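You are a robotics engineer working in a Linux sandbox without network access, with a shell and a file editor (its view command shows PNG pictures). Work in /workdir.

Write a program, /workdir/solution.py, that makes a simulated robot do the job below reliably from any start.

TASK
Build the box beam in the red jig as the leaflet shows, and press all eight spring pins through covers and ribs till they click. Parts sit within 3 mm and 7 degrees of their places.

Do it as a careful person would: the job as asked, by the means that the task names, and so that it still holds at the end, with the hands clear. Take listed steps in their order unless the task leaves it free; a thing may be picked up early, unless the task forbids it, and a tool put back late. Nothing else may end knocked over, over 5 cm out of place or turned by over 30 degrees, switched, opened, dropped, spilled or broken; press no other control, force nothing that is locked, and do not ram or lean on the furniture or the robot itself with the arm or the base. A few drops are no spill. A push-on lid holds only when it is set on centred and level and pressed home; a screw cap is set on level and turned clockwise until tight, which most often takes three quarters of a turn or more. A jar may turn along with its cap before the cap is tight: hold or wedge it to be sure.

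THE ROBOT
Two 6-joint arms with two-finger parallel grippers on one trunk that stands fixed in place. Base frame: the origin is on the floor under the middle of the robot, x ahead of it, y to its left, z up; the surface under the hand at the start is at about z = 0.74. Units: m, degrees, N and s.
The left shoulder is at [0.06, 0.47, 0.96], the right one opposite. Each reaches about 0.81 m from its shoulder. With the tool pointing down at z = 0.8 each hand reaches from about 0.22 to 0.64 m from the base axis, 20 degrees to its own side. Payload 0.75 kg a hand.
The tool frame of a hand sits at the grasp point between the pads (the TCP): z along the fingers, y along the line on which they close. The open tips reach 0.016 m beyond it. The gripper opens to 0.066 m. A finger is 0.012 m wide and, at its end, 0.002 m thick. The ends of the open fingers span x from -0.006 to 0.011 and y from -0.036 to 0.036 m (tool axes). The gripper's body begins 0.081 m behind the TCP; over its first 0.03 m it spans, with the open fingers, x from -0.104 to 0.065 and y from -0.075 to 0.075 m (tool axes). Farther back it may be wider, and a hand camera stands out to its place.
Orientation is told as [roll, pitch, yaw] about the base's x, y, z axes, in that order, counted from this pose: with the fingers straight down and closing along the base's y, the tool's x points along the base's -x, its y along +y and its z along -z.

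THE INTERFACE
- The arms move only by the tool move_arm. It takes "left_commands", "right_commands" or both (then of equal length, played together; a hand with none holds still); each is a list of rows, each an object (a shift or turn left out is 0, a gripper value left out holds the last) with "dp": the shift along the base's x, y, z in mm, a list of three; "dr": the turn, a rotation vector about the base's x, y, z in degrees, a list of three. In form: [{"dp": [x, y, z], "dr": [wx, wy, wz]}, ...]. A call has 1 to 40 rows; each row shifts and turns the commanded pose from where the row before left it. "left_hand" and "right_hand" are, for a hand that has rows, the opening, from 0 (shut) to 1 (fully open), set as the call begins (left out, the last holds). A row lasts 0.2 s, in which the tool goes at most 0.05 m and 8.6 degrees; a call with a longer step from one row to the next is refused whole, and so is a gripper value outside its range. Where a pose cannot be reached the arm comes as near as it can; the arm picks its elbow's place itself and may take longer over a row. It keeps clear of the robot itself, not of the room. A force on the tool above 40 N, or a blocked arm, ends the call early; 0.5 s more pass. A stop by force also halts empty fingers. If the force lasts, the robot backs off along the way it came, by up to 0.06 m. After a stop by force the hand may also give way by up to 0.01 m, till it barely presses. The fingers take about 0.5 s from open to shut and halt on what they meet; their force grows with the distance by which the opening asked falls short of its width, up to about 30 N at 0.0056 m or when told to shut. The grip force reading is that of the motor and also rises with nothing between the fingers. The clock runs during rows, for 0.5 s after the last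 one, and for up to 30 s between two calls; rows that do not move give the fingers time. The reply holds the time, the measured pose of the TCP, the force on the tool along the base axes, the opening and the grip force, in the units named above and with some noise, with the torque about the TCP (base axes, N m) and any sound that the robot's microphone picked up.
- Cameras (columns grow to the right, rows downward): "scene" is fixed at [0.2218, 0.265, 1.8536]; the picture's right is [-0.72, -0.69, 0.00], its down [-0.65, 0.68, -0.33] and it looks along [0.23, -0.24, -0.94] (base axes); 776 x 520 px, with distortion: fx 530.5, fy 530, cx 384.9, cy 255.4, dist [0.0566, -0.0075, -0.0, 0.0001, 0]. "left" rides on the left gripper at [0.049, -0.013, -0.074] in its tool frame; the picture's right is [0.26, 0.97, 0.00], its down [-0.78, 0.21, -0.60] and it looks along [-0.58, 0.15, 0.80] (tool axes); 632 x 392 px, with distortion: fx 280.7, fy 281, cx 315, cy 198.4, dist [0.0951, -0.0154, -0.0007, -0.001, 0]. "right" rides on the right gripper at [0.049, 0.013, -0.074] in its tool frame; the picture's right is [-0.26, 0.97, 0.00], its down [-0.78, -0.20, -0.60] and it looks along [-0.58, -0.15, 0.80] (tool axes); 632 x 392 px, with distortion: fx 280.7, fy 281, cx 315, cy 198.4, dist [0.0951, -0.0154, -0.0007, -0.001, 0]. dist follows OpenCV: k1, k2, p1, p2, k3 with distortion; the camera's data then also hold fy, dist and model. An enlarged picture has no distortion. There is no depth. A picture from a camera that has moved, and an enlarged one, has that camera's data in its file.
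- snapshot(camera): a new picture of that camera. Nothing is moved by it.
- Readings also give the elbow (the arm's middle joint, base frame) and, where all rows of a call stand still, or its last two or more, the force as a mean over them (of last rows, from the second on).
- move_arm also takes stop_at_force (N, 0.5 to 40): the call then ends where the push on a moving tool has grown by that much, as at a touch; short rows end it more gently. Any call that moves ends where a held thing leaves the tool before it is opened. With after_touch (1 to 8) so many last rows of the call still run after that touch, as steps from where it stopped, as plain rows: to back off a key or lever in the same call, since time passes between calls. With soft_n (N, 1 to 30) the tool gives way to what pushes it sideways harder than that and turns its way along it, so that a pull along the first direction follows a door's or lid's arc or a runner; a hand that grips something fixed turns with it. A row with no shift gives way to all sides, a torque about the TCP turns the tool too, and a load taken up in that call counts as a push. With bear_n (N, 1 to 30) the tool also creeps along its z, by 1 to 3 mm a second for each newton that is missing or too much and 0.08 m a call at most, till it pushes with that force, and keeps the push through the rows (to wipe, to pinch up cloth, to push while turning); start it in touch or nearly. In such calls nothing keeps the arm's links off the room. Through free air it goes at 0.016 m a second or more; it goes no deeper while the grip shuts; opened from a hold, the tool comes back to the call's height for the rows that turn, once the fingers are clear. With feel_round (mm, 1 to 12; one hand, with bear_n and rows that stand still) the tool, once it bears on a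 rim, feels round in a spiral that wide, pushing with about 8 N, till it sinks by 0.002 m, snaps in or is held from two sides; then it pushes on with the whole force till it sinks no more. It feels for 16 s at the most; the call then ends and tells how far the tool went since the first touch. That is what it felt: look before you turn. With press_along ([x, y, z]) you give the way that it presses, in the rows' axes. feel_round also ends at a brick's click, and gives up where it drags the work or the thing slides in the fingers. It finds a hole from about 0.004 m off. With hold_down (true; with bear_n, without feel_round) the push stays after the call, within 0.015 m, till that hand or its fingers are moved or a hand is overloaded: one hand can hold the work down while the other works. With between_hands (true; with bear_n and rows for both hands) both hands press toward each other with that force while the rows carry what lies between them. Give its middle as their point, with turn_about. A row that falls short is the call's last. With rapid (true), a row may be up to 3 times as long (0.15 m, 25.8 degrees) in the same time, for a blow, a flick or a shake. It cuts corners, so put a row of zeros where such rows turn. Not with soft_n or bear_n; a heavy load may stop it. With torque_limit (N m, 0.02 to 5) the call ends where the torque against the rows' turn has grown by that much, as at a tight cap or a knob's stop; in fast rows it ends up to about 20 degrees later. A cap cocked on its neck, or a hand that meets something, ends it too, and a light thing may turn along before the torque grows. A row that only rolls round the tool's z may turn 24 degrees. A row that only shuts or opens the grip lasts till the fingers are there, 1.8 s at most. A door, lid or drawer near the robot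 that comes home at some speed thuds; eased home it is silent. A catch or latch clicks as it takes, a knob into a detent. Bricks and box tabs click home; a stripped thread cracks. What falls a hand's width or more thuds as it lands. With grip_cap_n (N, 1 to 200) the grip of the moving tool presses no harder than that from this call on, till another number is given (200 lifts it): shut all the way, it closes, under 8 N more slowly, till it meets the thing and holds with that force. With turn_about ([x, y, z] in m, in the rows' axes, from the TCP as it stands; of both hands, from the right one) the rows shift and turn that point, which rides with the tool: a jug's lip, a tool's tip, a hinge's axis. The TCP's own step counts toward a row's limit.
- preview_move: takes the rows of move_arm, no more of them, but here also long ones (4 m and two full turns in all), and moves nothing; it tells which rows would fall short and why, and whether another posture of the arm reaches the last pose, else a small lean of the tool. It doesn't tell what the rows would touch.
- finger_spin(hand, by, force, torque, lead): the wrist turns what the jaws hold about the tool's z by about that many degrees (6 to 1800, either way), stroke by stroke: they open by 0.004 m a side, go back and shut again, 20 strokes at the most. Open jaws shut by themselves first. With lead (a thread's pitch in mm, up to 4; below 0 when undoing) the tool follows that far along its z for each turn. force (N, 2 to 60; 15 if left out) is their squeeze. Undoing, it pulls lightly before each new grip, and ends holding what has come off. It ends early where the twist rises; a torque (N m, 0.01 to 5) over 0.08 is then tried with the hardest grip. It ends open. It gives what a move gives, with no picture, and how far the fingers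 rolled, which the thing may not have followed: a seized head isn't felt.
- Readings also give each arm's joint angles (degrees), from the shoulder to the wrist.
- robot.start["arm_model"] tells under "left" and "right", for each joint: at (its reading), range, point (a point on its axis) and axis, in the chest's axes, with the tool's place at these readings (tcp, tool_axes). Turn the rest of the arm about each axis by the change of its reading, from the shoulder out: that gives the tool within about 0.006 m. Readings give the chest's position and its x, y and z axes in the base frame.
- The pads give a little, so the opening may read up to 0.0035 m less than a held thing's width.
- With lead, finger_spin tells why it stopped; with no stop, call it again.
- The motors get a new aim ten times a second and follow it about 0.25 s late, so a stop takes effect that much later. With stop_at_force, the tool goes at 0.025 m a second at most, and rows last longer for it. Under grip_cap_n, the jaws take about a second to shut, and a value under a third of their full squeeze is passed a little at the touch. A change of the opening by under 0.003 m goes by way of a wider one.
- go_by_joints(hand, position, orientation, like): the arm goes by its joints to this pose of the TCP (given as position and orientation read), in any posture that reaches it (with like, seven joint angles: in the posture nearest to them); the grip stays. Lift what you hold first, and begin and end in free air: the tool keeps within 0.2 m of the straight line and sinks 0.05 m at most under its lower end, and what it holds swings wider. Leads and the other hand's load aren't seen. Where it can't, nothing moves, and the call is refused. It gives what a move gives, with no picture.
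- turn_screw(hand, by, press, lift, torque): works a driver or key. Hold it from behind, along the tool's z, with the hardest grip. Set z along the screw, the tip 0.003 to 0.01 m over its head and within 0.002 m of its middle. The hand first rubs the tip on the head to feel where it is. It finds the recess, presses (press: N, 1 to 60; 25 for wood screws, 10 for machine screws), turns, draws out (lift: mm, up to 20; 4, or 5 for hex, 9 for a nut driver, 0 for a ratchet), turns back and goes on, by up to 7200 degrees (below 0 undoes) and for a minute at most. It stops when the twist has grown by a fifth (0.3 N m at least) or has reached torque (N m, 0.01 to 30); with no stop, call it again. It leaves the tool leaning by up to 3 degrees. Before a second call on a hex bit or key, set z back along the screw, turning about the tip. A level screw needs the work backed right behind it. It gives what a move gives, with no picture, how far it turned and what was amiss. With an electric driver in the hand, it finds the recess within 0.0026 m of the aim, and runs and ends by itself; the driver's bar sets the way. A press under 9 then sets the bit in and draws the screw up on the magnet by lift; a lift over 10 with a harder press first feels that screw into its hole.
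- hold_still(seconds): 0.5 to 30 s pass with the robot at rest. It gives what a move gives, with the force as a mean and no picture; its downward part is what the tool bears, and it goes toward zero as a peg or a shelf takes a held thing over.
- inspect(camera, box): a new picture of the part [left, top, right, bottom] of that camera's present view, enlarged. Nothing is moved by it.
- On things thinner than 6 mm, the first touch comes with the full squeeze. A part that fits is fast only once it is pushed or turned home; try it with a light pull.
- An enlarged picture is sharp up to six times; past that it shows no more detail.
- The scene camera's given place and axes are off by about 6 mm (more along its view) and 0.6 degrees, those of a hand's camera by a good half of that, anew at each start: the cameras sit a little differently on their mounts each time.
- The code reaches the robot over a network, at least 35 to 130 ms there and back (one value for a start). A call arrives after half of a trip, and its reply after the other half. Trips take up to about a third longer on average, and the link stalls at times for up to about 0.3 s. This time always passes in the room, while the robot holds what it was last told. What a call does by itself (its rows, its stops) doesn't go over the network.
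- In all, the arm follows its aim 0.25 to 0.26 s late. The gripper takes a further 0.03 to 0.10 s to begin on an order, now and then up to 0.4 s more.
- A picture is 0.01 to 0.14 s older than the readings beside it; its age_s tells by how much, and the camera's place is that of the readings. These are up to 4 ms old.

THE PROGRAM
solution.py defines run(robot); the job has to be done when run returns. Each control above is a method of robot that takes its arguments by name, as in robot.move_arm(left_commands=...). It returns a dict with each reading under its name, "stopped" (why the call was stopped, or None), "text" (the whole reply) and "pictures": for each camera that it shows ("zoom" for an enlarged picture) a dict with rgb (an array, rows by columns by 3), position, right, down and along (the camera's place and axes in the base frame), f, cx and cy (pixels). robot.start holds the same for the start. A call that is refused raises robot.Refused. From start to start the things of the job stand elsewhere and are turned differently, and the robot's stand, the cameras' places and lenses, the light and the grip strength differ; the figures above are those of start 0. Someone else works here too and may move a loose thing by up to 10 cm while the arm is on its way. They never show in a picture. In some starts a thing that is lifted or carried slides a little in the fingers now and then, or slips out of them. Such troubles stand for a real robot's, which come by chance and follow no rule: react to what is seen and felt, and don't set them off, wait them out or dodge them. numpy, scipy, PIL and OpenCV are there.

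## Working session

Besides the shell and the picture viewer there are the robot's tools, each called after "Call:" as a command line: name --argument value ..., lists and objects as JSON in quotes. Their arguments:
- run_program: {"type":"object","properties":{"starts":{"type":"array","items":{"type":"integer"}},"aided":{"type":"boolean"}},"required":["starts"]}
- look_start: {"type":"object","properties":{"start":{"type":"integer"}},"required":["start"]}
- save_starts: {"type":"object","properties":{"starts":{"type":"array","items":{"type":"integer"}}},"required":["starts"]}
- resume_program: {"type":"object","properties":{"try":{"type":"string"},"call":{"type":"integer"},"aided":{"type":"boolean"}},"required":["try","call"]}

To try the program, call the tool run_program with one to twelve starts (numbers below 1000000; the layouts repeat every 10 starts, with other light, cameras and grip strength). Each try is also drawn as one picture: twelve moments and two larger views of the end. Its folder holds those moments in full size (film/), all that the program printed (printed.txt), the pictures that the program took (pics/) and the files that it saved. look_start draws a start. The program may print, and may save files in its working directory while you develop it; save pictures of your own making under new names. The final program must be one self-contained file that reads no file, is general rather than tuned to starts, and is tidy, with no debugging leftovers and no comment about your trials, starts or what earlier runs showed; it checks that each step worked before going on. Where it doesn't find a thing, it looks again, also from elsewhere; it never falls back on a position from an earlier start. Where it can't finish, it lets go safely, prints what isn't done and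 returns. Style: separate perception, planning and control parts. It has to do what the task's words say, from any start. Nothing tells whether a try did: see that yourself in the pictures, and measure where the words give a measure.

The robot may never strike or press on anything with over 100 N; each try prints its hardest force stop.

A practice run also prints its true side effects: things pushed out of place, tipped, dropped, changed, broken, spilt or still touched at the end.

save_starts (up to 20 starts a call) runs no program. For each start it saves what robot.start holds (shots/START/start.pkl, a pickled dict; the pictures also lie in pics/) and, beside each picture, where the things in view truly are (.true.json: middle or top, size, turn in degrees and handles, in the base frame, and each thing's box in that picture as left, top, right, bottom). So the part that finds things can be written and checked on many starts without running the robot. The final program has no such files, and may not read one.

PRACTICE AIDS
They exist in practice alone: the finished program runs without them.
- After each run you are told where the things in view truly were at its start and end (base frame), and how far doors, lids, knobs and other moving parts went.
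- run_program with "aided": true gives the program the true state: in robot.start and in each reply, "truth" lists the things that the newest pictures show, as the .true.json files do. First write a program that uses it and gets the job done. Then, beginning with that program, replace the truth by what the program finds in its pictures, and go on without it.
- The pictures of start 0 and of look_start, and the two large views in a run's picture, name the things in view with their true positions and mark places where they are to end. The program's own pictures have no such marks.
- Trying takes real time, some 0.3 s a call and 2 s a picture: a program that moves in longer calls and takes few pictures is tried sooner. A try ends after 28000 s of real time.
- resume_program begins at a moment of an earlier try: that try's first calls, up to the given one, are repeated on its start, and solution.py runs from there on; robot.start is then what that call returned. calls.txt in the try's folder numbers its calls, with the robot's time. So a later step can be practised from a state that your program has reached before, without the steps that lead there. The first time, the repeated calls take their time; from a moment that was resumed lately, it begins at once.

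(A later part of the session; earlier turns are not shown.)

View /tmp/m1.png

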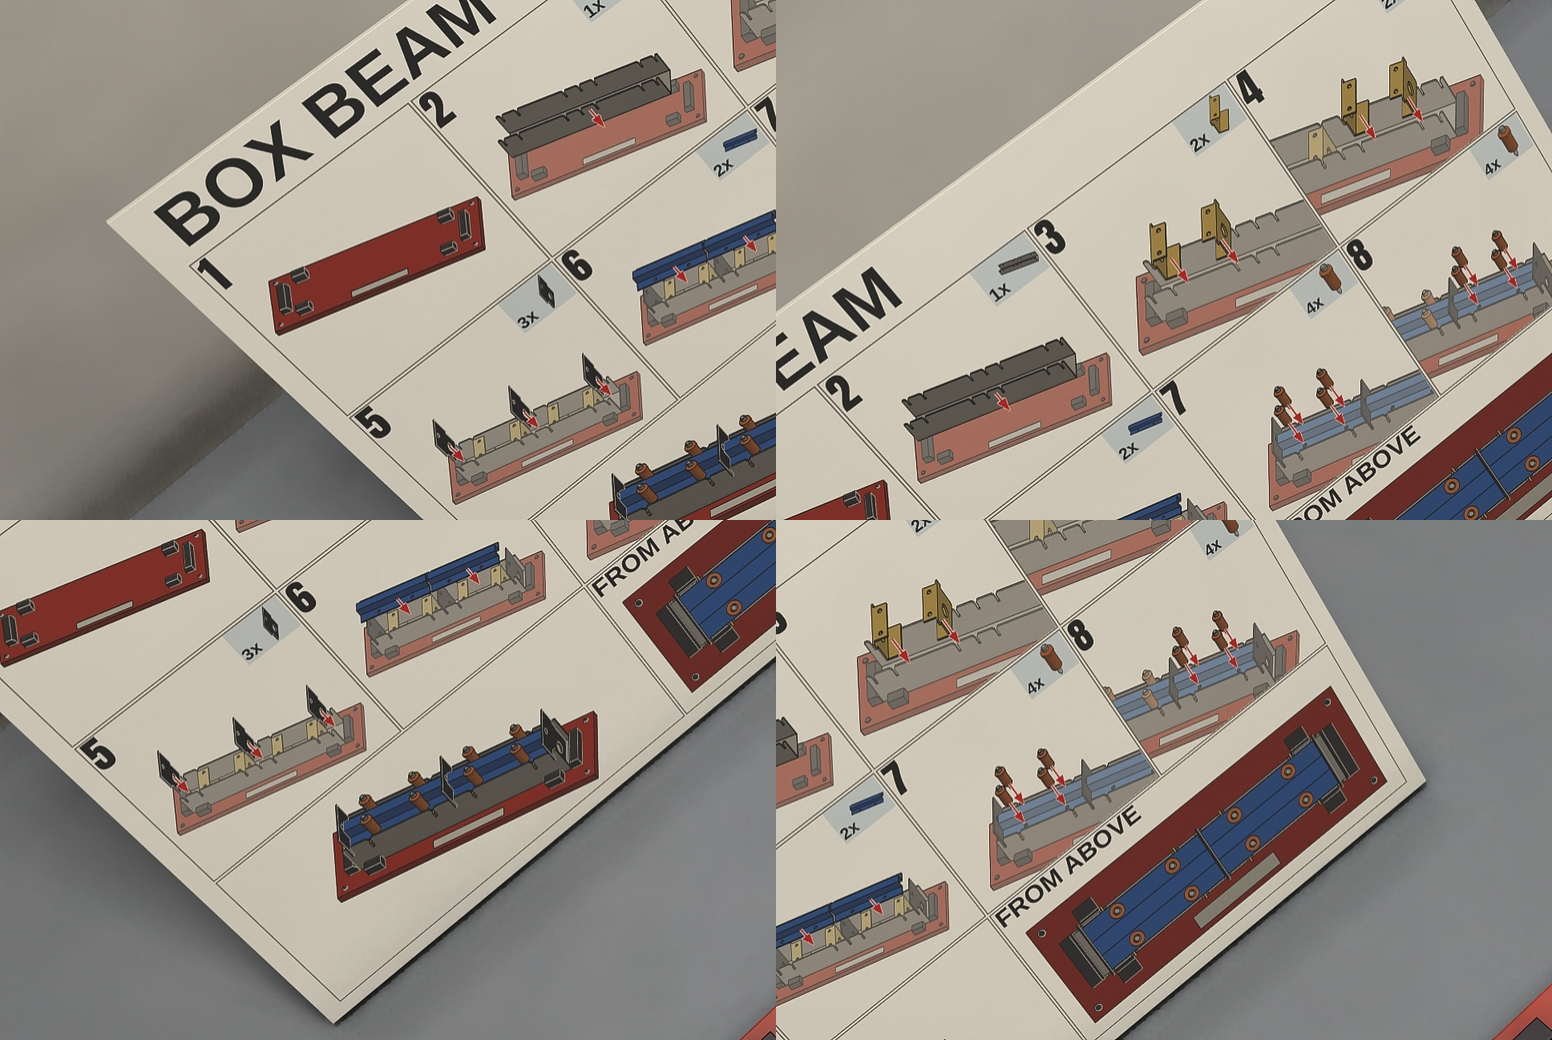

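View /tmp/m2.png

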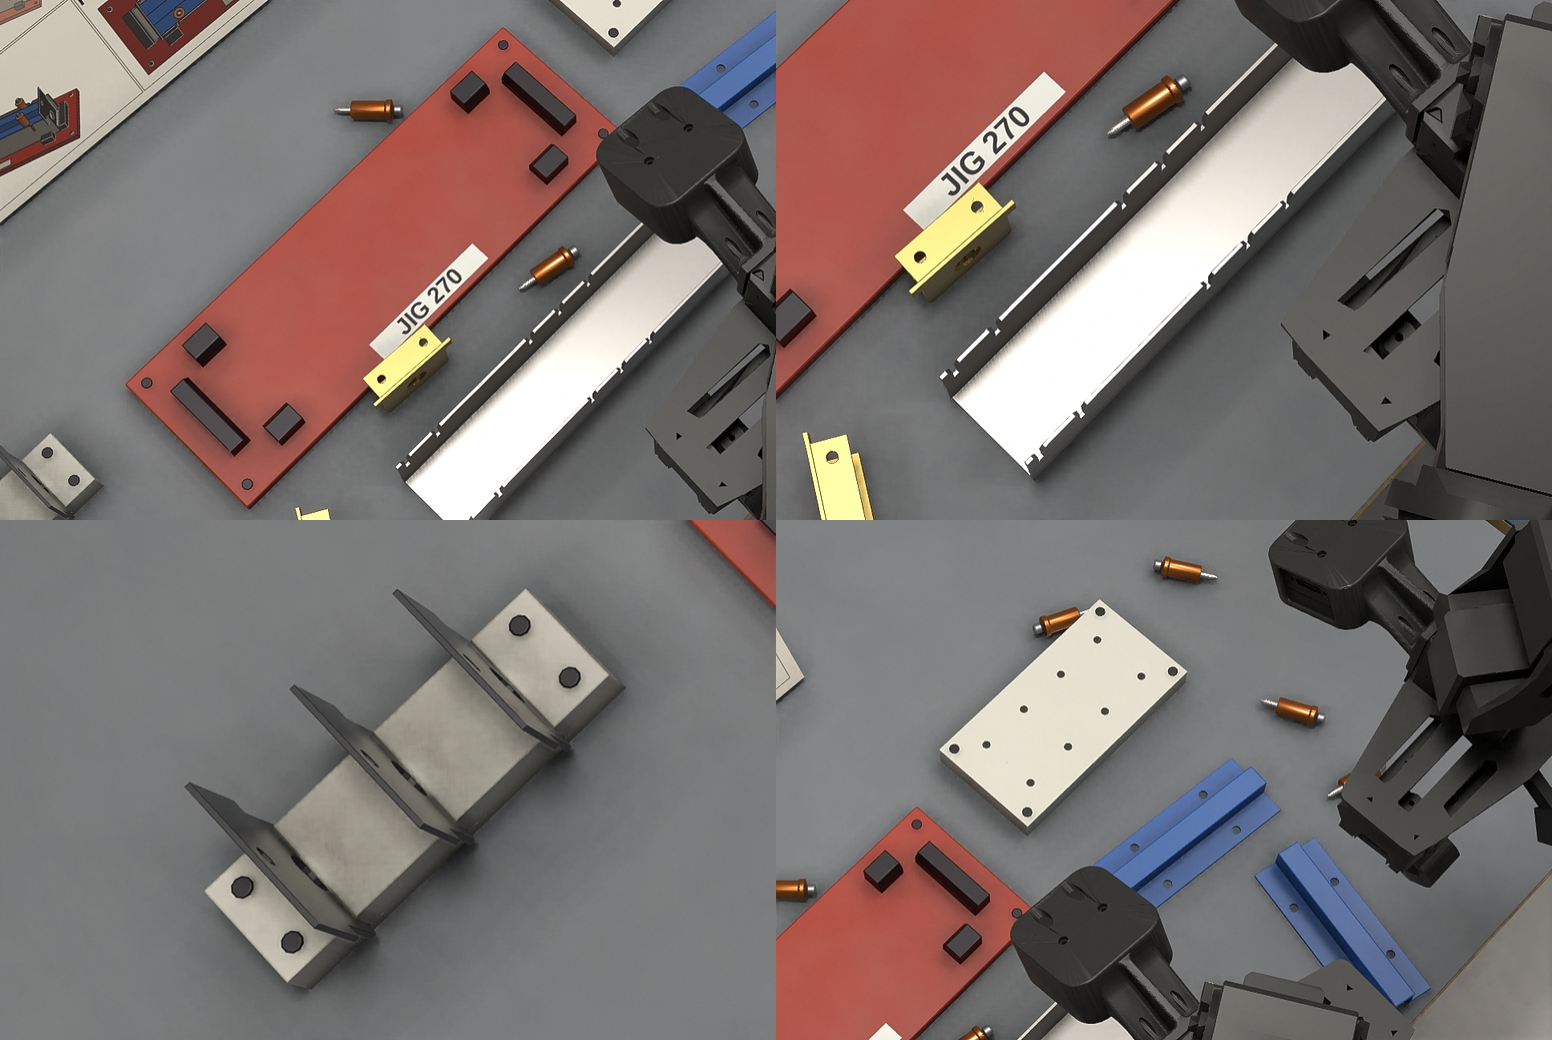

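```bash
cd /workdir; python3 -c "
import cv2,numpy as np,json,pickle
ims=[pickle.load(open(f'shots/{i}/start.pkl','rb'))['pictures']['scene']['rgb'][:,:,::-1] for i in range(10)]
cv2.imwrite('/tmp/m1.png',np.vstack([np.hstack(ims[1:3]),np.hstack(ims[3:5])]))
cv2.imwrite('/tmp/m2.png',np.vstack([np.hstack(ims[5:7]),np.hstack(ims[7:9])]))
cv2.imwrite('/tmp/m3.png',np.hstack([ims[0],ims[9]]))
for i in range(10):
    s=pickle.load(open(f'shots/{i}/start.pkl','rb'))
    print('START',i,s['left_position'],s['right_position'],s['chest position'], s['arm_model']['left']['point'][0], s['arm_model']['right']['point'][0])
    seen={}
    for c in ('scene','left','right'):
        for t in json.load(open(f'shots/{i}/pics/000_{c}.true.json'))['things']:
            seen[(t['name'],tuple(t['centre']))]=t
    for t in seen.values(): print('  ',t['name'],t['centre'],t['size'],t['yaw'],t['tilt'],t['foot_top_z'], [k for k in t if k not in ('name','centre','size','yaw','tilt','foot_top_z','box')])
"
```

```text
START 0 [0.2784, 0.0778, 1.0759] [0.3229, -0.1415, 1.0627] [-0.0, -0.0001, 0.9602] [0.06, 0.47, -0.048] [0.06, -0.47, -0.048]
   notched channel [0.418, 0.064, 0.763] [0.27, 0.054, 0.046] -90.0 0 [0.74, 0.786] []
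   flanged rib [0.489, 0.151, 0.759] [0.018, 0.06, 0.038] -4.0 0 [0.74, 0.778] []
   flanged rib [0.442, 0.263, 0.759] [0.018, 0.06, 0.038] -121.0 0 [0.74, 0.778] []
   flanged rib [0.501, 0.557, 0.759] [0.018, 0.06, 0.038] -164.0 0 [0.74, 0.778] []
   flanged rib [0.336, 0.299, 0.759] [0.018, 0.06, 0.038] 74.0 0 [0.74, 0.778] []
   baffle plate [0.595, 0.43, 0.779] [0.002, 0.06, 0.066] -90.0 0 [0.746, 0.812] []
   baffle plate [0.595, 0.39, 0.779] [0.002, 0.06, 0.066] -90.0 0 [0.746, 0.812] []
   baffle plate [0.595, 0.35, 0.779] [0.002, 0.06, 0.066] -90.0 0 [0.746, 0.812] []
   hat cover [0.352, -0.183, 0.748] [0.125, 0.049, 0.017] -13.0 0 [0.74, 0.757] []
   hat cover [0.468, -0.162, 0.748] [0.125, 0.049, 0.017] -97.0 0 [0.74, 0.757] []
   spring pin [0.413, -0.269, 0.746] [0.014, 0.014, 0.045] -16.0 87 [0.738, 0.754] []
   spring pin [0.327, 0.208, 0.746] [0.014, 0.014, 0.045] 57.0 87 [0.738, 0.754] []
   spring pin [0.601, -0.31, 0.746] [0.014, 0.014, 0.045] 121.0 87 [0.738, 0.754] []
   spring pin [0.369, -0.1, 0.746] [0.014, 0.014, 0.045] -81.0 87 [0.738, 0.754] []
   spring pin [0.478, -0.28, 0.746] [0.014, 0.014, 0.045] -67.0 87 [0.738, 0.754] []
   spring pin [0.474, 0.043, 0.746] [0.014, 0.014, 0.045] 170.0 87 [0.736, 0.757] []
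START 1 [0.3895, 0.1473, 0.9554] [0.3088, -0.1708, 1.0548] [-0.0003, 0.0, 0.9601] [0.06, 0.47, -0.0481] [0.06, -0.47, -0.048]
   notched channel [0.409, 0.086, 0.763] [0.27, 0.054, 0.046] 93.0 0 [0.74, 0.786] []
   flanged rib [0.609, 0.102, 0.759] [0.018, 0.06, 0.038] -9.0 0 [0.74, 0.778] []
   flanged rib [0.663, 0.263, 0.759] [0.018, 0.06, 0.038] -86.0 0 [0.74, 0.778] []
   flanged rib [0.638, 0.185, 0.759] [0.018, 0.06, 0.038] -18.0 0 [0.74, 0.778] []
   flanged rib [0.389, 0.315, 0.759] [0.018, 0.06, 0.038] -66.0 0 [0.74, 0.778] []
   baffle plate [0.545, 0.33, 0.779] [0.002, 0.06, 0.066] -90.0 0 [0.746, 0.812] []
   baffle plate [0.545, 0.29, 0.779] [0.002, 0.06, 0.066] -90.0 0 [0.746, 0.812] []
   baffle plate [0.545, 0.25, 0.779] [0.002, 0.06, 0.066] -90.0 0 [0.746, 0.812] []
   hat cover [0.674, -0.314, 0.748] [0.125, 0.049, 0.017] 42.0 0 [0.74, 0.757] []
   hat cover [0.626, -0.079, 0.748] [0.125, 0.049, 0.017] 102.0 0 [0.74, 0.757] []
   spring pin [0.398, -0.255, 0.746] [0.014, 0.014, 0.045] -31.0 87 [0.738, 0.754] []
   spring pin [0.325, -0.301, 0.746] [0.014, 0.014, 0.045] 120.0 87 [0.738, 0.754] []
   spring pin [0.523, -0.183, 0.746] [0.014, 0.014, 0.045] -101.0 87 [0.738, 0.754] []
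   spring pin [0.277, -0.172, 0.746] [0.014, 0.014, 0.045] 118.0 87 [0.738, 0.754] []
   spring pin [0.321, -0.018, 0.746] [0.014, 0.014, 0.045] 91.0 87 [0.738, 0.754] []
   spring pin [0.436, -0.108, 0.746] [0.014, 0.014, 0.045] 10.0 87 [0.737, 0.755] []
START 2 [0.3489, 0.0459, 0.9761] [0.3546, -0.2207, 1.0707] [0.0001, -0.0002, 0.9599] [0.06, 0.47, -0.048] [0.06, -0.47, -0.0481]
   notched channel [0.361, 0.056, 0.763] [0.27, 0.054, 0.046] -92.0 0 [0.74, 0.786] []
   flanged rib [0.353, 0.348, 0.759] [0.018, 0.06, 0.038] 74.0 0 [0.74, 0.778] []
   flanged rib [0.272, 0.064, 0.759] [0.018, 0.06, 0.038] -168.0 0 [0.74, 0.778] []
   flanged rib [0.282, 0.24, 0.759] [0.018, 0.06, 0.038] -38.0 0 [0.74, 0.778] []
   flanged rib [0.409, 0.283, 0.759] [0.018, 0.06, 0.038] 154.0 0 [0.74, 0.778] []
   baffle plate [0.545, 0.28, 0.779] [0.002, 0.06, 0.066] -90.0 0 [0.746, 0.812] []
   baffle plate [0.545, 0.24, 0.779] [0.002, 0.06, 0.066] -90.0 0 [0.746, 0.812] []
   baffle plate [0.545, 0.2, 0.779] [0.002, 0.06, 0.066] -90.0 0 [0.746, 0.812] []
   hat cover [0.331, -0.393, 0.748] [0.125, 0.049, 0.017] 42.0 0 [0.74, 0.757] []
   hat cover [0.443, -0.352, 0.748] [0.125, 0.049, 0.017] -96.0 0 [0.74, 0.757] []
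   spring pin [0.581, -0.224, 0.746] [0.014, 0.014, 0.045] -110.0 87 [0.738, 0.754] []
   spring pin [0.688, -0.272, 0.746] [0.014, 0.014, 0.045] -158.0 87 [0.738, 0.754] []
   spring pin [0.583, -0.359, 0.746] [0.014, 0.014, 0.045] 164.0 87 [0.737, 0.755] []
   spring pin [0.39, -0.145, 0.746] [0.014, 0.014, 0.045] -93.0 87 [0.738, 0.754] []
   spring pin [0.603, -0.076, 0.746] [0.014, 0.014, 0.045] -159.0 87 [0.738, 0.754] []
   spring pin [0.354, -0.239, 0.746] [0.014, 0.014, 0.045] -173.0 87 [0.738, 0.754] []
START 3 [0.3071, 0.174, 1.0759] [0.3364, -0.1036, 0.9914] [0.0001, -0.0002, 0.96] [0.06, 0.47, -0.048] [0.06, -0.47, -0.0481]
   notched channel [0.371, 0.101, 0.763] [0.27, 0.054, 0.046] -85.0 0 [0.74, 0.786] []
   flanged rib [0.397, 0.305, 0.759] [0.018, 0.06, 0.038] 89.0 0 [0.74, 0.778] []
   flanged rib [0.673, 0.198, 0.759] [0.018, 0.06, 0.038] 102.0 0 [0.74, 0.778] []
   flanged rib [0.646, 0.109, 0.759] [0.018, 0.06, 0.038] -174.0 0 [0.74, 0.778] []
   flanged rib [0.646, 0.323, 0.759] [0.018, 0.06, 0.038] 137.0 0 [0.74, 0.778] []
   baffle plate [0.545, 0.33, 0.779] [0.002, 0.06, 0.066] -90.0 0 [0.746, 0.812] []
   baffle plate [0.545, 0.29, 0.779] [0.002, 0.06, 0.066] -90.0 0 [0.746, 0.812] []
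   baffle plate [0.545, 0.25, 0.779] [0.002, 0.06, 0.066] -90.0 0 [0.746, 0.812] []
   hat cover [0.272, -0.063, 0.748] [0.125, 0.049, 0.017] 104.0 0 [0.74, 0.757] []
   hat cover [0.42, -0.283, 0.748] [0.125, 0.049, 0.017] -84.0 0 [0.74, 0.757] []
   spring pin [0.749, -0.328, 0.746] [0.014, 0.014, 0.045] 135.0 87 [0.738, 0.754] []
   spring pin [0.292, -0.328, 0.746] [0.014, 0.014, 0.045] -161.0 87 [0.738, 0.754] []
   spring pin [0.325, -0.166, 0.746] [0.014, 0.014, 0.045] 103.0 87 [0.738, 0.754] []
   spring pin [0.332, -0.26, 0.746] [0.014, 0.014, 0.045] -110.0 87 [0.738, 0.754] []
   spring pin [0.41, -0.165, 0.746] [0.014, 0.014, 0.045] -19.0 87 [0.738, 0.754] []
   spring pin [0.626, -0.193, 0.746] [0.014, 0.014, 0.045] -118.0 87 [0.738, 0.754] []
START 4 [0.2825, 0.0577, 1.0459] [0.4438, -0.3949, 1.0672] [-0.0001, 0.0002, 0.9601] [0.06, 0.47, -0.048] [0.06, -0.47, -0.0481]
   notched channel [0.363, -0.03, 0.763] [0.27, 0.054, 0.046] -90.0 0 [0.74, 0.786] []
   flanged rib [0.487, 0.373, 0.759] [0.018, 0.06, 0.038] -161.0 0 [0.74, 0.778] []
   flanged rib [0.58, 0.161, 0.759] [0.018, 0.06, 0.038] -80.0 0 [0.74, 0.778] []
   flanged rib [0.346, 0.185, 0.759] [0.018, 0.06, 0.038] -153.0 0 [0.74, 0.778] []
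   flanged rib [0.415, 0.194, 0.759] [0.018, 0.06, 0.038] -79.0 0 [0.74, 0.778] []
   baffle plate [0.545, 0.28, 0.779] [0.002, 0.06, 0.066] -90.0 0 [0.746, 0.812] []
   baffle plate [0.545, 0.24, 0.779] [0.002, 0.06, 0.066] -90.0 0 [0.746, 0.812] []
   baffle plate [0.545, 0.2, 0.779] [0.002, 0.06, 0.066] -90.0 0 [0.746, 0.812] []
   hat cover [0.283, -0.149, 0.748] [0.125, 0.049, 0.017] 80.0 0 [0.74, 0.757] []
   hat cover [0.426, -0.259, 0.748] [0.125, 0.049, 0.017] 163.0 0 [0.74, 0.757] []
   spring pin [0.661, -0.401, 0.746] [0.014, 0.014, 0.045] -98.0 87 [0.738, 0.754] []
   spring pin [0.423, -0.065, 0.746] [0.014, 0.014, 0.045] 170.0 87 [0.738, 0.754] []
   spring pin [0.507, -0.406, 0.746] [0.014, 0.014, 0.045] -90.0 87 [0.737, 0.755] []
   spring pin [0.274, -0.403, 0.746] [0.014, 0.014, 0.045] -152.0 87 [0.738, 0.754] []
   spring pin [0.438, -0.118, 0.75] [0.014, 0.014, 0.045] -63.0 100 [0.738, 0.762] []
   spring pin [0.435, -0.177, 0.746] [0.014, 0.014, 0.045] -3.0 87 [0.737, 0.755] []
START 5 [0.3151, 0.159, 1.0522] [0.3207, -0.1475, 1.0162] [-0.0002, 0.0, 0.96] [0.06, 0.47, -0.048] [0.06, -0.47, -0.0481]
   notched channel [0.378, -0.001, 0.763] [0.27, 0.054, 0.046] 94.0 0 [0.74, 0.786] []
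   flanged rib [0.364, 0.207, 0.759] [0.018, 0.06, 0.038] -17.0 0 [0.74, 0.778] []
   flanged rib [0.375, 0.382, 0.759] [0.018, 0.06, 0.038] 89.0 0 [0.74, 0.778] []
   flanged rib [0.458, 0.429, 0.759] [0.018, 0.06, 0.038] -146.0 0 [0.74, 0.778] []
   flanged rib [0.666, 0.227, 0.759] [0.018, 0.06, 0.038] -126.0 0 [0.74, 0.778] []
   baffle plate [0.545, 0.38, 0.779] [0.002, 0.06, 0.066] -90.0 0 [0.746, 0.812] []
   baffle plate [0.545, 0.34, 0.779] [0.002, 0.06, 0.066] -90.0 0 [0.746, 0.812] []
   baffle plate [0.545, 0.3, 0.779] [0.002, 0.06, 0.066] -90.0 0 [0.746, 0.812] []
   hat cover [0.36, -0.292, 0.748] [0.125, 0.049, 0.017] 118.0 0 [0.74, 0.757] []
   hat cover [0.493, -0.366, 0.748] [0.125, 0.049, 0.017] -8.0 0 [0.74, 0.757] []
   spring pin [0.627, -0.06, 0.746] [0.014, 0.014, 0.045] -172.0 87 [0.738, 0.754] []
   spring pin [0.625, 0.085, 0.746] [0.014, 0.014, 0.045] -41.0 87 [0.738, 0.754] []
   spring pin [0.27, 0.052, 0.746] [0.014, 0.014, 0.045] 42.0 87 [0.738, 0.754] []
   spring pin [0.407, -0.194, 0.746] [0.014, 0.014, 0.045] 87.0 87 [0.738, 0.754] []
   spring pin [0.673, -0.129, 0.746] [0.014, 0.014, 0.045] 168.0 87 [0.738, 0.754] []
   spring pin [0.442, -0.119, 0.746] [0.014, 0.014, 0.045] -159.0 87 [0.738, 0.754] []
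START 6 [0.336, 0.1081, 1.0386] [0.3728, -0.1864, 0.9974] [0.0001, 0.0001, 0.9601] [0.06, 0.47, -0.048] [0.06, -0.47, -0.0481]
   notched channel [0.421, 0.097, 0.763] [0.27, 0.054, 0.046] -91.0 0 [0.74, 0.786] []
   flanged rib [0.328, 0.014, 0.759] [0.018, 0.06, 0.038] -114.0 0 [0.74, 0.778] []
   flanged rib [0.715, 0.336, 0.759] [0.018, 0.06, 0.038] 87.0 0 [0.74, 0.778] []
   flanged rib [0.454, 0.294, 0.759] [0.018, 0.06, 0.038] 56.0 0 [0.74, 0.778] []
   flanged rib [0.35, 0.309, 0.759] [0.018, 0.06, 0.038] -123.0 0 [0.74, 0.778] []
   baffle plate [0.595, 0.43, 0.779] [0.002, 0.06, 0.066] -90.0 0 [0.746, 0.812] []
   baffle plate [0.595, 0.39, 0.779] [0.002, 0.06, 0.066] -90.0 0 [0.746, 0.812] []
   baffle plate [0.595, 0.35, 0.779] [0.002, 0.06, 0.066] -90.0 0 [0.746, 0.812] []
   hat cover [0.362, -0.21, 0.748] [0.125, 0.049, 0.017] 16.0 0 [0.74, 0.757] []
   hat cover [0.484, -0.269, 0.748] [0.125, 0.049, 0.017] -75.0 0 [0.74, 0.757] []
   spring pin [0.628, 0.052, 0.746] [0.014, 0.014, 0.045] 158.0 87 [0.738, 0.754] []
   spring pin [0.685, -0.289, 0.746] [0.014, 0.014, 0.045] 38.0 87 [0.738, 0.754] []
   spring pin [0.291, -0.113, 0.746] [0.014, 0.014, 0.045] -73.0 90 [0.738, 0.754] []
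   spring pin [0.461, -0.149, 0.746] [0.014, 0.014, 0.045] 20.0 87 [0.738, 0.754] []
   spring pin [0.49, 0.089, 0.746] [0.014, 0.014, 0.045] -167.0 87 [0.736, 0.757] []
   spring pin [0.493, -0.092, 0.746] [0.014, 0.014, 0.045] 72.0 87 [0.738, 0.754] []
START 7 [0.3433, 0.0804, 1.0203] [0.4355, -0.3732, 1.057] [0.0001, -0.0, 0.9599] [0.06, 0.47, -0.0481] [0.06, -0.47, -0.048]
   notched channel [0.375, -0.029, 0.763] [0.27, 0.054, 0.046] -98.0 0 [0.74, 0.786] []
   flanged rib [0.527, 0.137, 0.759] [0.018, 0.06, 0.038] 7.0 0 [0.74, 0.778] []
   flanged rib [0.565, 0.305, 0.759] [0.018, 0.06, 0.038] -76.0 0 [0.74, 0.778] []
   flanged rib [0.511, 0.253, 0.759] [0.018, 0.06, 0.038] -78.0 0 [0.74, 0.778] []
   flanged rib [0.431, 0.302, 0.759] [0.018, 0.06, 0.038] -103.0 0 [0.74, 0.778] []
   baffle plate [0.595, 0.23, 0.779] [0.002, 0.06, 0.066] -90.0 0 [0.746, 0.812] []
   baffle plate [0.595, 0.19, 0.779] [0.002, 0.06, 0.066] -90.0 0 [0.746, 0.812] []
   baffle plate [0.595, 0.15, 0.779] [0.002, 0.06, 0.066] -90.0 0 [0.746, 0.812] []
   hat cover [0.382, -0.383, 0.748] [0.125, 0.049, 0.017] -84.0 0 [0.74, 0.757] []
   hat cover [0.457, -0.34, 0.748] [0.125, 0.049, 0.017] -86.0 0 [0.74, 0.757] []
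   spring pin [0.366, -0.258, 0.746] [0.014, 0.014, 0.045] 22.0 87 [0.738, 0.754] []
   spring pin [0.479, -0.065, 0.749] [0.014, 0.014, 0.045] -92.0 97 [0.739, 0.758] []
   spring pin [0.319, -0.203, 0.746] [0.014, 0.014, 0.045] 7.0 87 [0.738, 0.754] []
   spring pin [0.529, -0.278, 0.746] [0.014, 0.014, 0.045] -114.0 87 [0.736, 0.757] []
   spring pin [0.627, -0.214, 0.748] [0.014, 0.014, 0.045] -85.0 73 [0.735, 0.762] []
   spring pin [0.78, -0.43, 0.746] [0.014, 0.014, 0.045] 29.0 87 [0.738, 0.754] []
START 8 [0.3451, 0.0712, 1.0013] [0.3762, -0.2321, 0.9912] [0.0001, -0.0, 0.96] [0.06, 0.47, -0.048] [0.06, -0.47, -0.048]
   notched channel [0.386, 0.0, 0.763] [0.27, 0.054, 0.046] -112.0 0 [0.74, 0.786] []
   flanged rib [0.437, 0.316, 0.759] [0.018, 0.06, 0.038] 82.0 0 [0.74, 0.778] []
   flanged rib [0.655, 0.202, 0.759] [0.018, 0.06, 0.038] -165.0 0 [0.74, 0.778] []
   flanged rib [0.595, 0.433, 0.759] [0.018, 0.06, 0.038] -33.0 0 [0.74, 0.778] []
   flanged rib [0.424, 0.249, 0.759] [0.018, 0.06, 0.038] 12.0 0 [0.74, 0.778] []
   baffle plate [0.595, 0.33, 0.779] [0.002, 0.06, 0.066] -90.0 0 [0.746, 0.812] []
   baffle plate [0.595, 0.29, 0.779] [0.002, 0.06, 0.066] -90.0 0 [0.746, 0.812] []
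   baffle plate [0.595, 0.25, 0.779] [0.002, 0.06, 0.066] -90.0 0 [0.746, 0.812] []
   hat cover [0.34, -0.399, 0.748] [0.125, 0.049, 0.017] -93.0 0 [0.74, 0.757] []
   hat cover [0.443, -0.237, 0.748] [0.125, 0.049, 0.017] 2.0 0 [0.74, 0.757] []
   spring pin [0.642, -0.052, 0.746] [0.014, 0.014, 0.045] -118.0 87 [0.738, 0.754] []
   spring pin [0.516, -0.159, 0.755] [0.014, 0.014, 0.045] -3.0 121 [0.737, 0.772] []
   spring pin [0.656, -0.125, 0.746] [0.014, 0.014, 0.045] 134.0 87 [0.738, 0.754] []
   spring pin [0.334, -0.28, 0.746] [0.014, 0.014, 0.045] -144.0 87 [0.738, 0.754] []
   spring pin [0.496, 0.074, 0.755] [0.014, 0.014, 0.045] -82.0 121 [0.735, 0.774] []
   spring pin [0.593, -0.422, 0.746] [0.014, 0.014, 0.045] 92.0 87 [0.738, 0.754] []
START 9 [0.3348, 0.1111, 1.0248] [0.3598, -0.2119, 1.0411] [-0.0001, 0.0002, 0.96] [0.06, 0.47, -0.048] [0.06, -0.47, -0.0481]
   notched channel [0.43, 0.003, 0.763] [0.27, 0.054, 0.046] -91.0 0 [0.74, 0.786] []
   flanged rib [0.335, 0.25, 0.759] [0.018, 0.06, 0.038] 172.0 0 [0.74, 0.778] []
   flanged rib [0.551, 0.401, 0.759] [0.018, 0.06, 0.038] 100.0 0 [0.74, 0.778] []
   flanged rib [0.708, 0.134, 0.759] [0.018, 0.06, 0.038] -164.0 0 [0.74, 0.778] []
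   flanged rib [0.438, 0.419, 0.759] [0.018, 0.06, 0.038] 165.0 0 [0.74, 0.778] []
   baffle plate [0.595, 0.33, 0.779] [0.002, 0.06, 0.066] -90.0 0 [0.746, 0.812] []
   baffle plate [0.595, 0.29, 0.779] [0.002, 0.06, 0.066] -90.0 0 [0.746, 0.812] []
   baffle plate [0.595, 0.25, 0.779] [0.002, 0.06, 0.066] -90.0 0 [0.746, 0.812] []
   hat cover [0.328, -0.219, 0.748] [0.125, 0.049, 0.017] -91.0 0 [0.74, 0.757] []
   hat cover [0.438, -0.237, 0.748] [0.125, 0.049, 0.017] 113.0 0 [0.74, 0.757] []
   spring pin [0.65, -0.228, 0.746] [0.014, 0.014, 0.045] 49.0 87 [0.735, 0.757] []
   spring pin [0.679, -0.443, 0.746] [0.014, 0.014, 0.045] -152.0 87 [0.738, 0.754] []
   spring pin [0.356, -0.377, 0.746] [0.014, 0.014, 0.045] -179.0 87 [0.738, 0.754] []
   spring pin [0.648, -0.061, 0.746] [0.014, 0.014, 0.045] 153.0 87 [0.738, 0.754] []
   spring pin [0.432, -0.395, 0.746] [0.014, 0.014, 0.045] -77.0 87 [0.738, 0.754] []
   spring pin [0.346, 0.046, 0.746] [0.014, 0.014, 0.045] -84.0 87 [0.738, 0.754] []
```

View /tmp/m1.png

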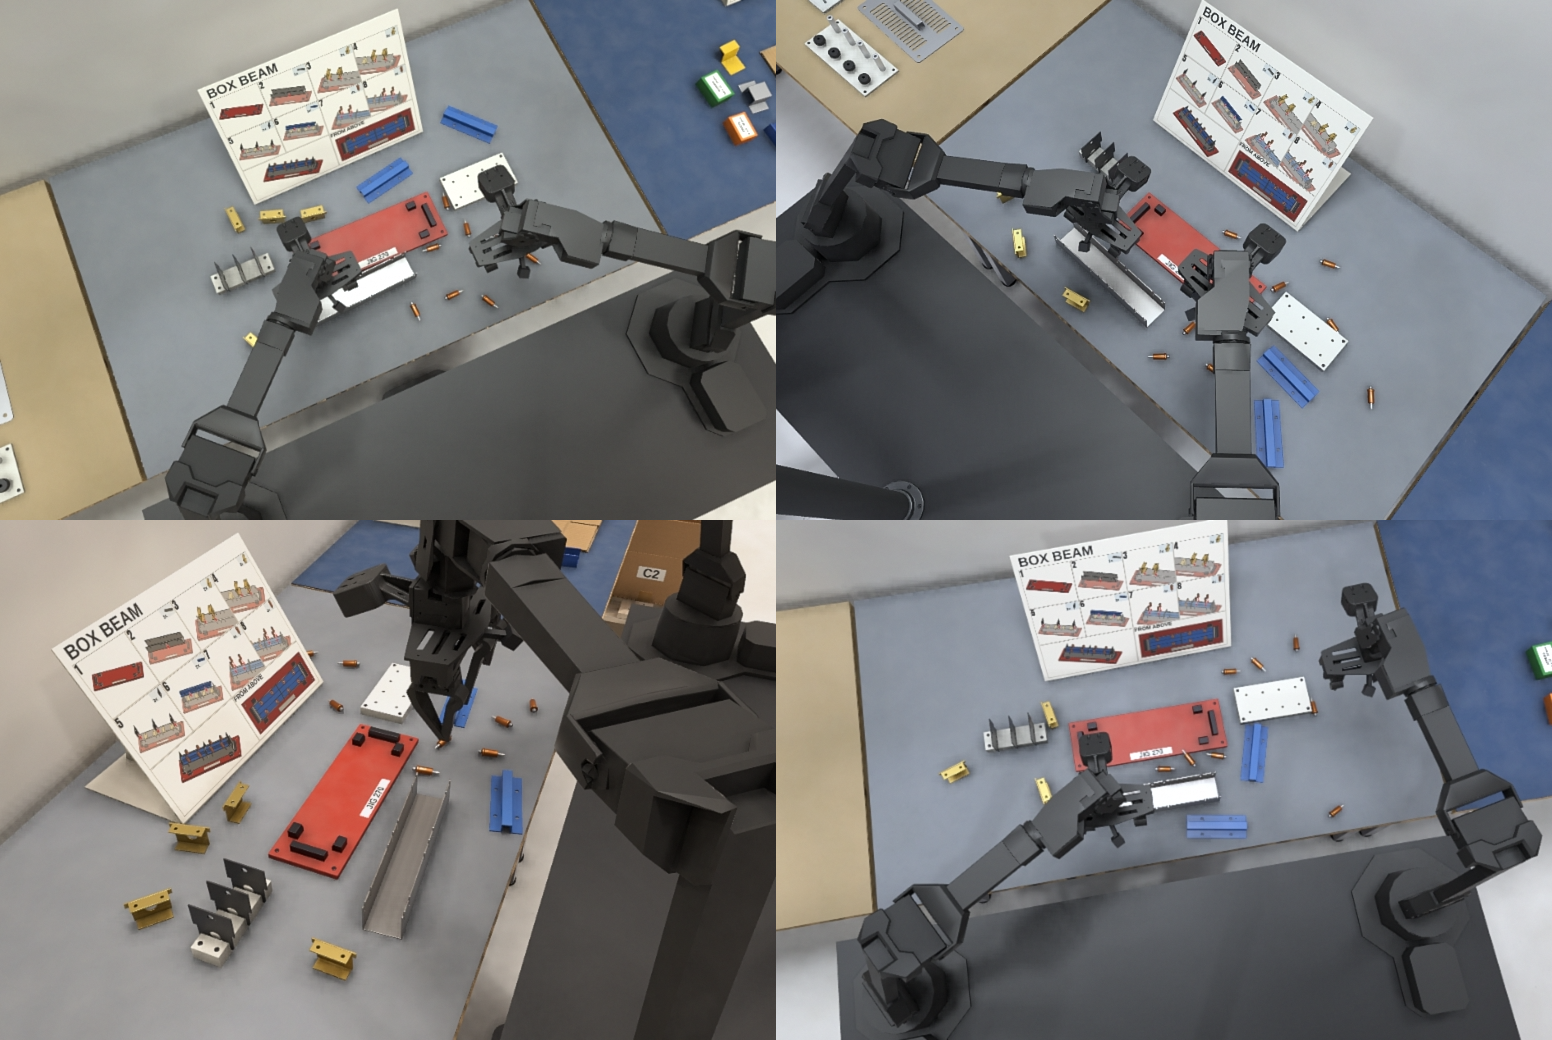

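View /tmp/m2.png

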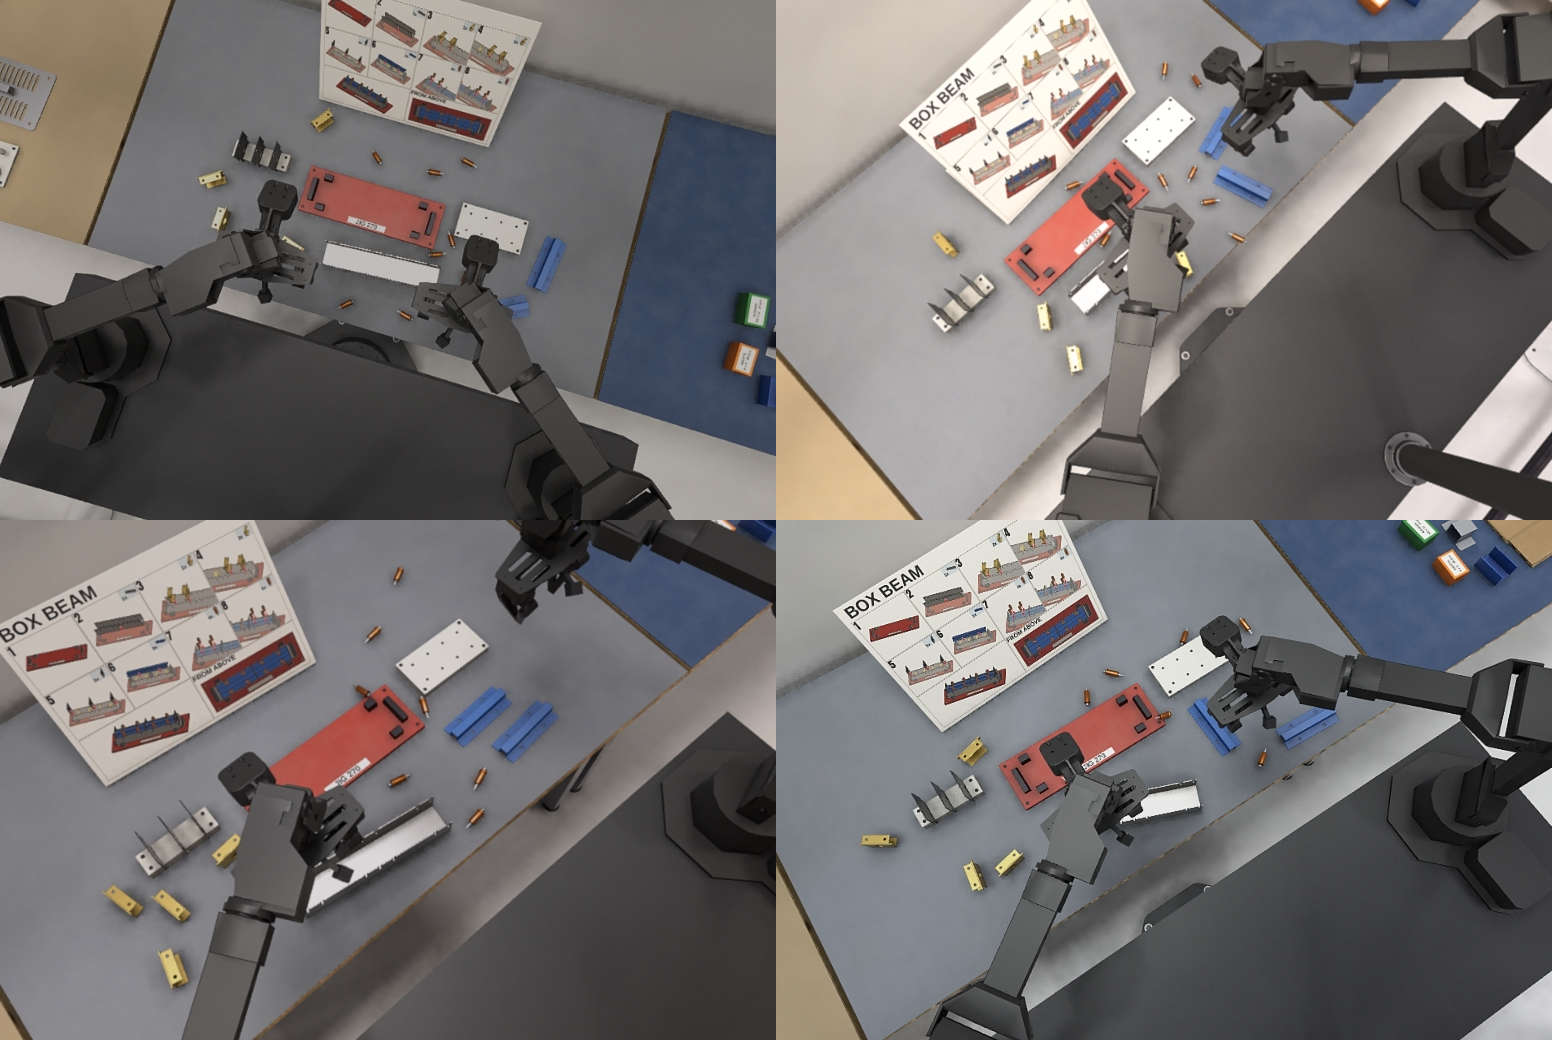

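View /tmp/m3.png

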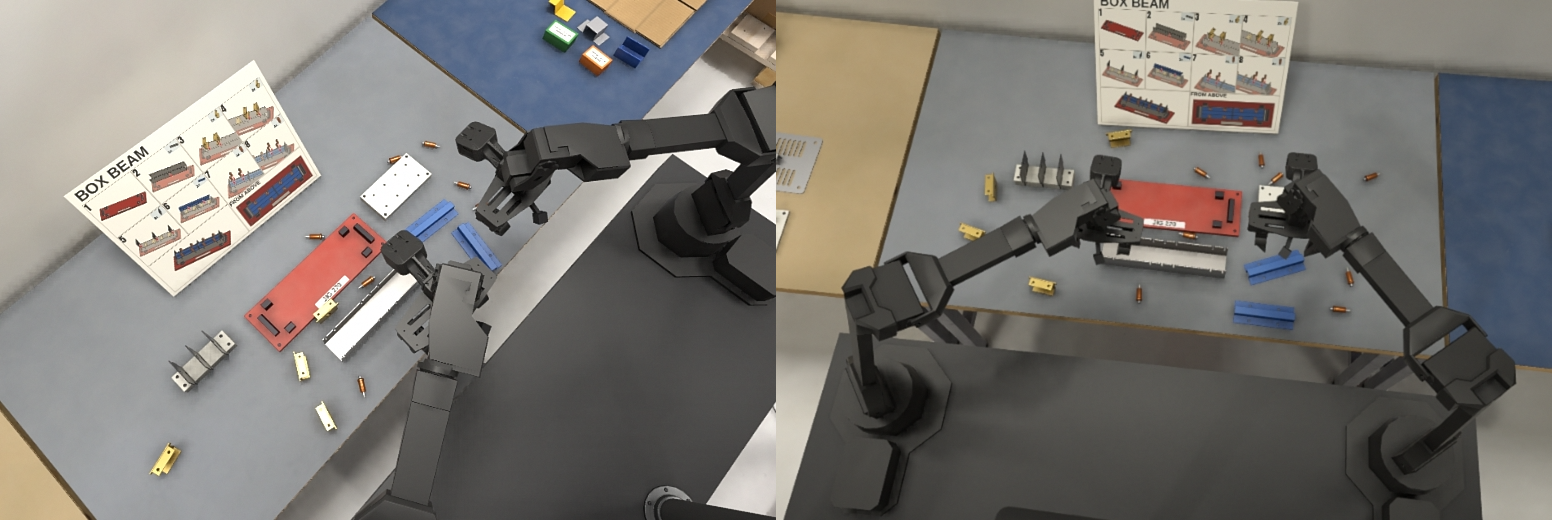

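```bash
cd /workdir; cat > solution.py <<'E'
import pickle, time, os, numpy as np
from scipy.spatial.transform import Rotation as Ro
def run(robot):
    print(os.getcwd(), os.listdir('.'), os.cpu_count())
    def mv(rows, **k):
        t=time.time()
        r=robot.move_arm(right_commands=rows, **k)
        print(len(rows), rows[0], '->', r['time'], r['right_position'], r['right_orientation'], r['right_joint angles'], r['right_ft_force'], list(r['pictures']), r['stopped'], round(time.time()-t,2))
        return r
    r=mv([{"dp":[0,0,0]}])
    print(r['text']); print(r.keys())
    mv([{"dp":[25,0,-30]}]*5)
    mv([{"dp":[0,0,0]}]*2)
    mv([{"dp":[0,0,0]}]*2)
    for ax in range(3):
        for s in (1,-1):
            for i in range(6):
                d=[0,0,0]; d[ax]=s*1.0
                mv([{"dp":d}])
    t=time.time(); r=robot.snapshot(camera="right"); print(time.time()-t, r['text'], r.keys())
    t=time.time(); r=robot.inspect(camera="right", box=[200,100,400,224]); print(time.time()-t, r['text'], r.keys(), r['pictures']['zoom']['rgb'].shape)
    print({k:v for k,v in r["pictures"]["zoom"].items() if k!="rgb"})
    t=time.time(); r=robot.hold_still(seconds=1); print(time.time()-t, r['text'])
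    t=time.time(); r=robot.preview_move(right_commands=[{"dp":[600,0,0]}]); print(time.time()-t, r['text'], r.keys())
    print(r.get('truth'))
E
```

```text
(no output)
```

Call:
run_program --starts '[0]' --aided true

```text
start 0: the program ran to its end; ended at 33 s after 44 calls; force stops 0; side effects: none; picture: runs/003_start0/film.png
truly, at the start (base frame, m): notched channel middle [0.418, 0.064, 0.763], turned -90.0 degrees; flanged rib middle [0.489, 0.151, 0.759], turned -4.0 degrees; flanged rib middle [0.442, 0.263, 0.759], turned -121.0 degrees; flanged rib middle [0.501, 0.557, 0.759], turned -164.0 degrees; flanged rib middle [0.336, 0.299, 0.759], turned 74.0 degrees; baffle plate middle [0.595, 0.43, 0.779], turned -90.0 degrees; baffle plate middle [0.595, 0.39, 0.779], turned -90.0 degrees; baffle plate middle [0.595, 0.35, 0.779], turned -90.0 degrees; hat cover middle [0.352, -0.183, 0.748], turned -13.0 degrees; hat cover middle [0.468, -0.162, 0.748], turned -97.0 degrees; spring pin middle [0.413, -0.269, 0.746], turned -16.0 degrees; spring pin middle [0.327, 0.208, 0.746], turned 57.0 degrees; spring pin middle [0.601, -0.31, 0.746], turned 121.0 degrees; spring pin middle [0.369, -0.1, 0.746], turned -81.0 degrees; spring pin middle [0.478, -0.28, 0.746], turned -67.0 degrees; spring pin middle [0.474, 0.043, 0.746], turned 170.0 degrees
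truly, at the end (base frame, m): notched channel middle [0.418, 0.064, 0.763], turned -90.0 degrees; flanged rib middle [0.489, 0.151, 0.759], turned -4.0 degrees; flanged rib middle [0.442, 0.263, 0.759], turned -121.0 degrees; flanged rib middle [0.501, 0.557, 0.759], turned -164.0 degrees; flanged rib middle [0.336, 0.299, 0.759], turned 74.0 degrees; baffle plate middle [0.595, 0.43, 0.779], turned -90.0 degrees; baffle plate middle [0.595, 0.39, 0.779], turned -90.0 degrees; baffle plate middle [0.595, 0.35, 0.779], turned -90.0 degrees; hat cover middle [0.352, -0.183, 0.748], turned -13.0 degrees; hat cover middle [0.468, -0.162, 0.748], turned -97.0 degrees; spring pin middle [0.413, -0.269, 0.746], turned -16.0 degrees; spring pin middle [0.327, 0.208, 0.746], turned 57.0 degrees; spring pin middle [0.601, -0.31, 0.746], turned 121.0 degrees; spring pin middle [0.369, -0.1, 0.746], turned -81.0 degrees; spring pin middle [0.478, -0.28, 0.746], turned -67.0 degrees; spring pin middle [0.474, 0.043, 0.746], turned 170.0 degrees
hort: row 1 (row 1: the arm is stretched; short by 0.504 m and 0.0 degrees; no clear posture reaches the last pose from here) dict_keys(['stopped', 'text', 'right hand would fall short', 'truth', 'pictures'])
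[{'name': 'notched channel', 'centre': [0.418, 0.064, 0.763], 'size': [0.27, 0.054, 0.046], 'yaw': -90.0, 'tilt': 0, 'foot_top_z': [0.74, 0.786]}, {'name': 'flanged rib', 'centre': [0.489, 0.151, 0.759], 'size': [0.018, 0.06, 0.038], 'yaw': -4.0, 'tilt': 0, 'foot_top_z': [0.74, 0.778]}, {'name': 'flanged rib', 'centre': [0.442, 0.263, 0.759], 'size': [0.018, 0.06, 0.038], 'yaw': -121.0, 'tilt': 0, 'foot_top_z': [0.74, 0.778]}, {'name': 'flanged rib', 'centre': [0.501, 0.557, 0.759], 'size': [0.018, 0.06, 0.038], 'yaw': -164.0, 'tilt': 0, 'foot_top_z': [0.74, 0.778]}, {'name': 'flanged rib', 'centre': [0.336, 0.299, 0.759], 'size': [0.018, 0.06, 0.038], 'yaw': 74.0, 'tilt': 0, 'foot_top_z': [0.74, 0.778]}, {'name': 'baffle plate', 'centre': [0.595, 0.43, 0.779], 'size': [0.002, 0.06, 0.066], 'yaw': -90.0, 'tilt': 0, 'foot_top_z': [0.746, 0.812]}, {'name': 'baffle plate', 'centre': [0.595, 0.39, 0.779], 'size': [0.002, 0.06, 0.066], 'yaw': -90.0, 'tilt': 0, 'foot_top_z': [0.746, 0.812]}, {'name': 'baffle plate', 'centre': [0.595, 0.35, 0.779], 'size': [0.002, 0.06, 0.066], 'yaw': -90.0, 'tilt': 0, 'foot_top_z': [0.746, 0.812]}, {'name': 'hat cover', 'centre': [0.352, -0.183, 0.748], 'size': [0.125, 0.049, 0.017], 'yaw': -13.0, 'tilt': 0, 'foot_top_z': [0.74, 0.757]}, {'name': 'hat cover', 'centre': [0.468, -0.162, 0.748], 'size': [0.125, 0.049, 0.017], 'yaw': -97.0, 'tilt': 0, 'foot_top_z': [0.74, 0.757]}, {'name': 'spring pin', 'centre': [0.413, -0.269, 0.746], 'size': [0.014, 0.014, 0.045], 'yaw': -16.0, 'tilt': 87, 'foot_top_z': [0.738, 0.754]}, {'name': 'spring pin', 'centre': [0.327, 0.208, 0.746], 'size': [0.014, 0.014, 0.045], 'yaw': 57.0, 'tilt': 87, 'foot_top_z': [0.738, 0.754]}, {'name': 'spring pin', 'centre': [0.601, -0.31, 0.746], 'size': [0.014, 0.014, 0.045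], 'yaw': 121.0, 'tilt': 87, 'foot_top_z': [0.738, 0.754]}, {'name': 'spring pin', 'centre': [0.369, -0.1, 0.746], 'size': [0.014, 0.014, 0.045], 'yaw': -81.0, 'tilt': 87, 'foot_top_z': [0.738, 0.754]}, {'name': 'spring pin', 'centre': [0.478, -0.28, 0.746], 'size': [0.014, 0.014, 0.045], 'yaw': -67.0, 'tilt': 87, 'foot_top_z': [0.738, 0.754]}, {'name': 'spring pin', 'centre': [0.474, 0.043, 0.746], 'size': [0.014, 0.014, 0.045], 'yaw': 170.0, 'tilt': 87, 'foot_top_z': [0.736, 0.757]}]
```

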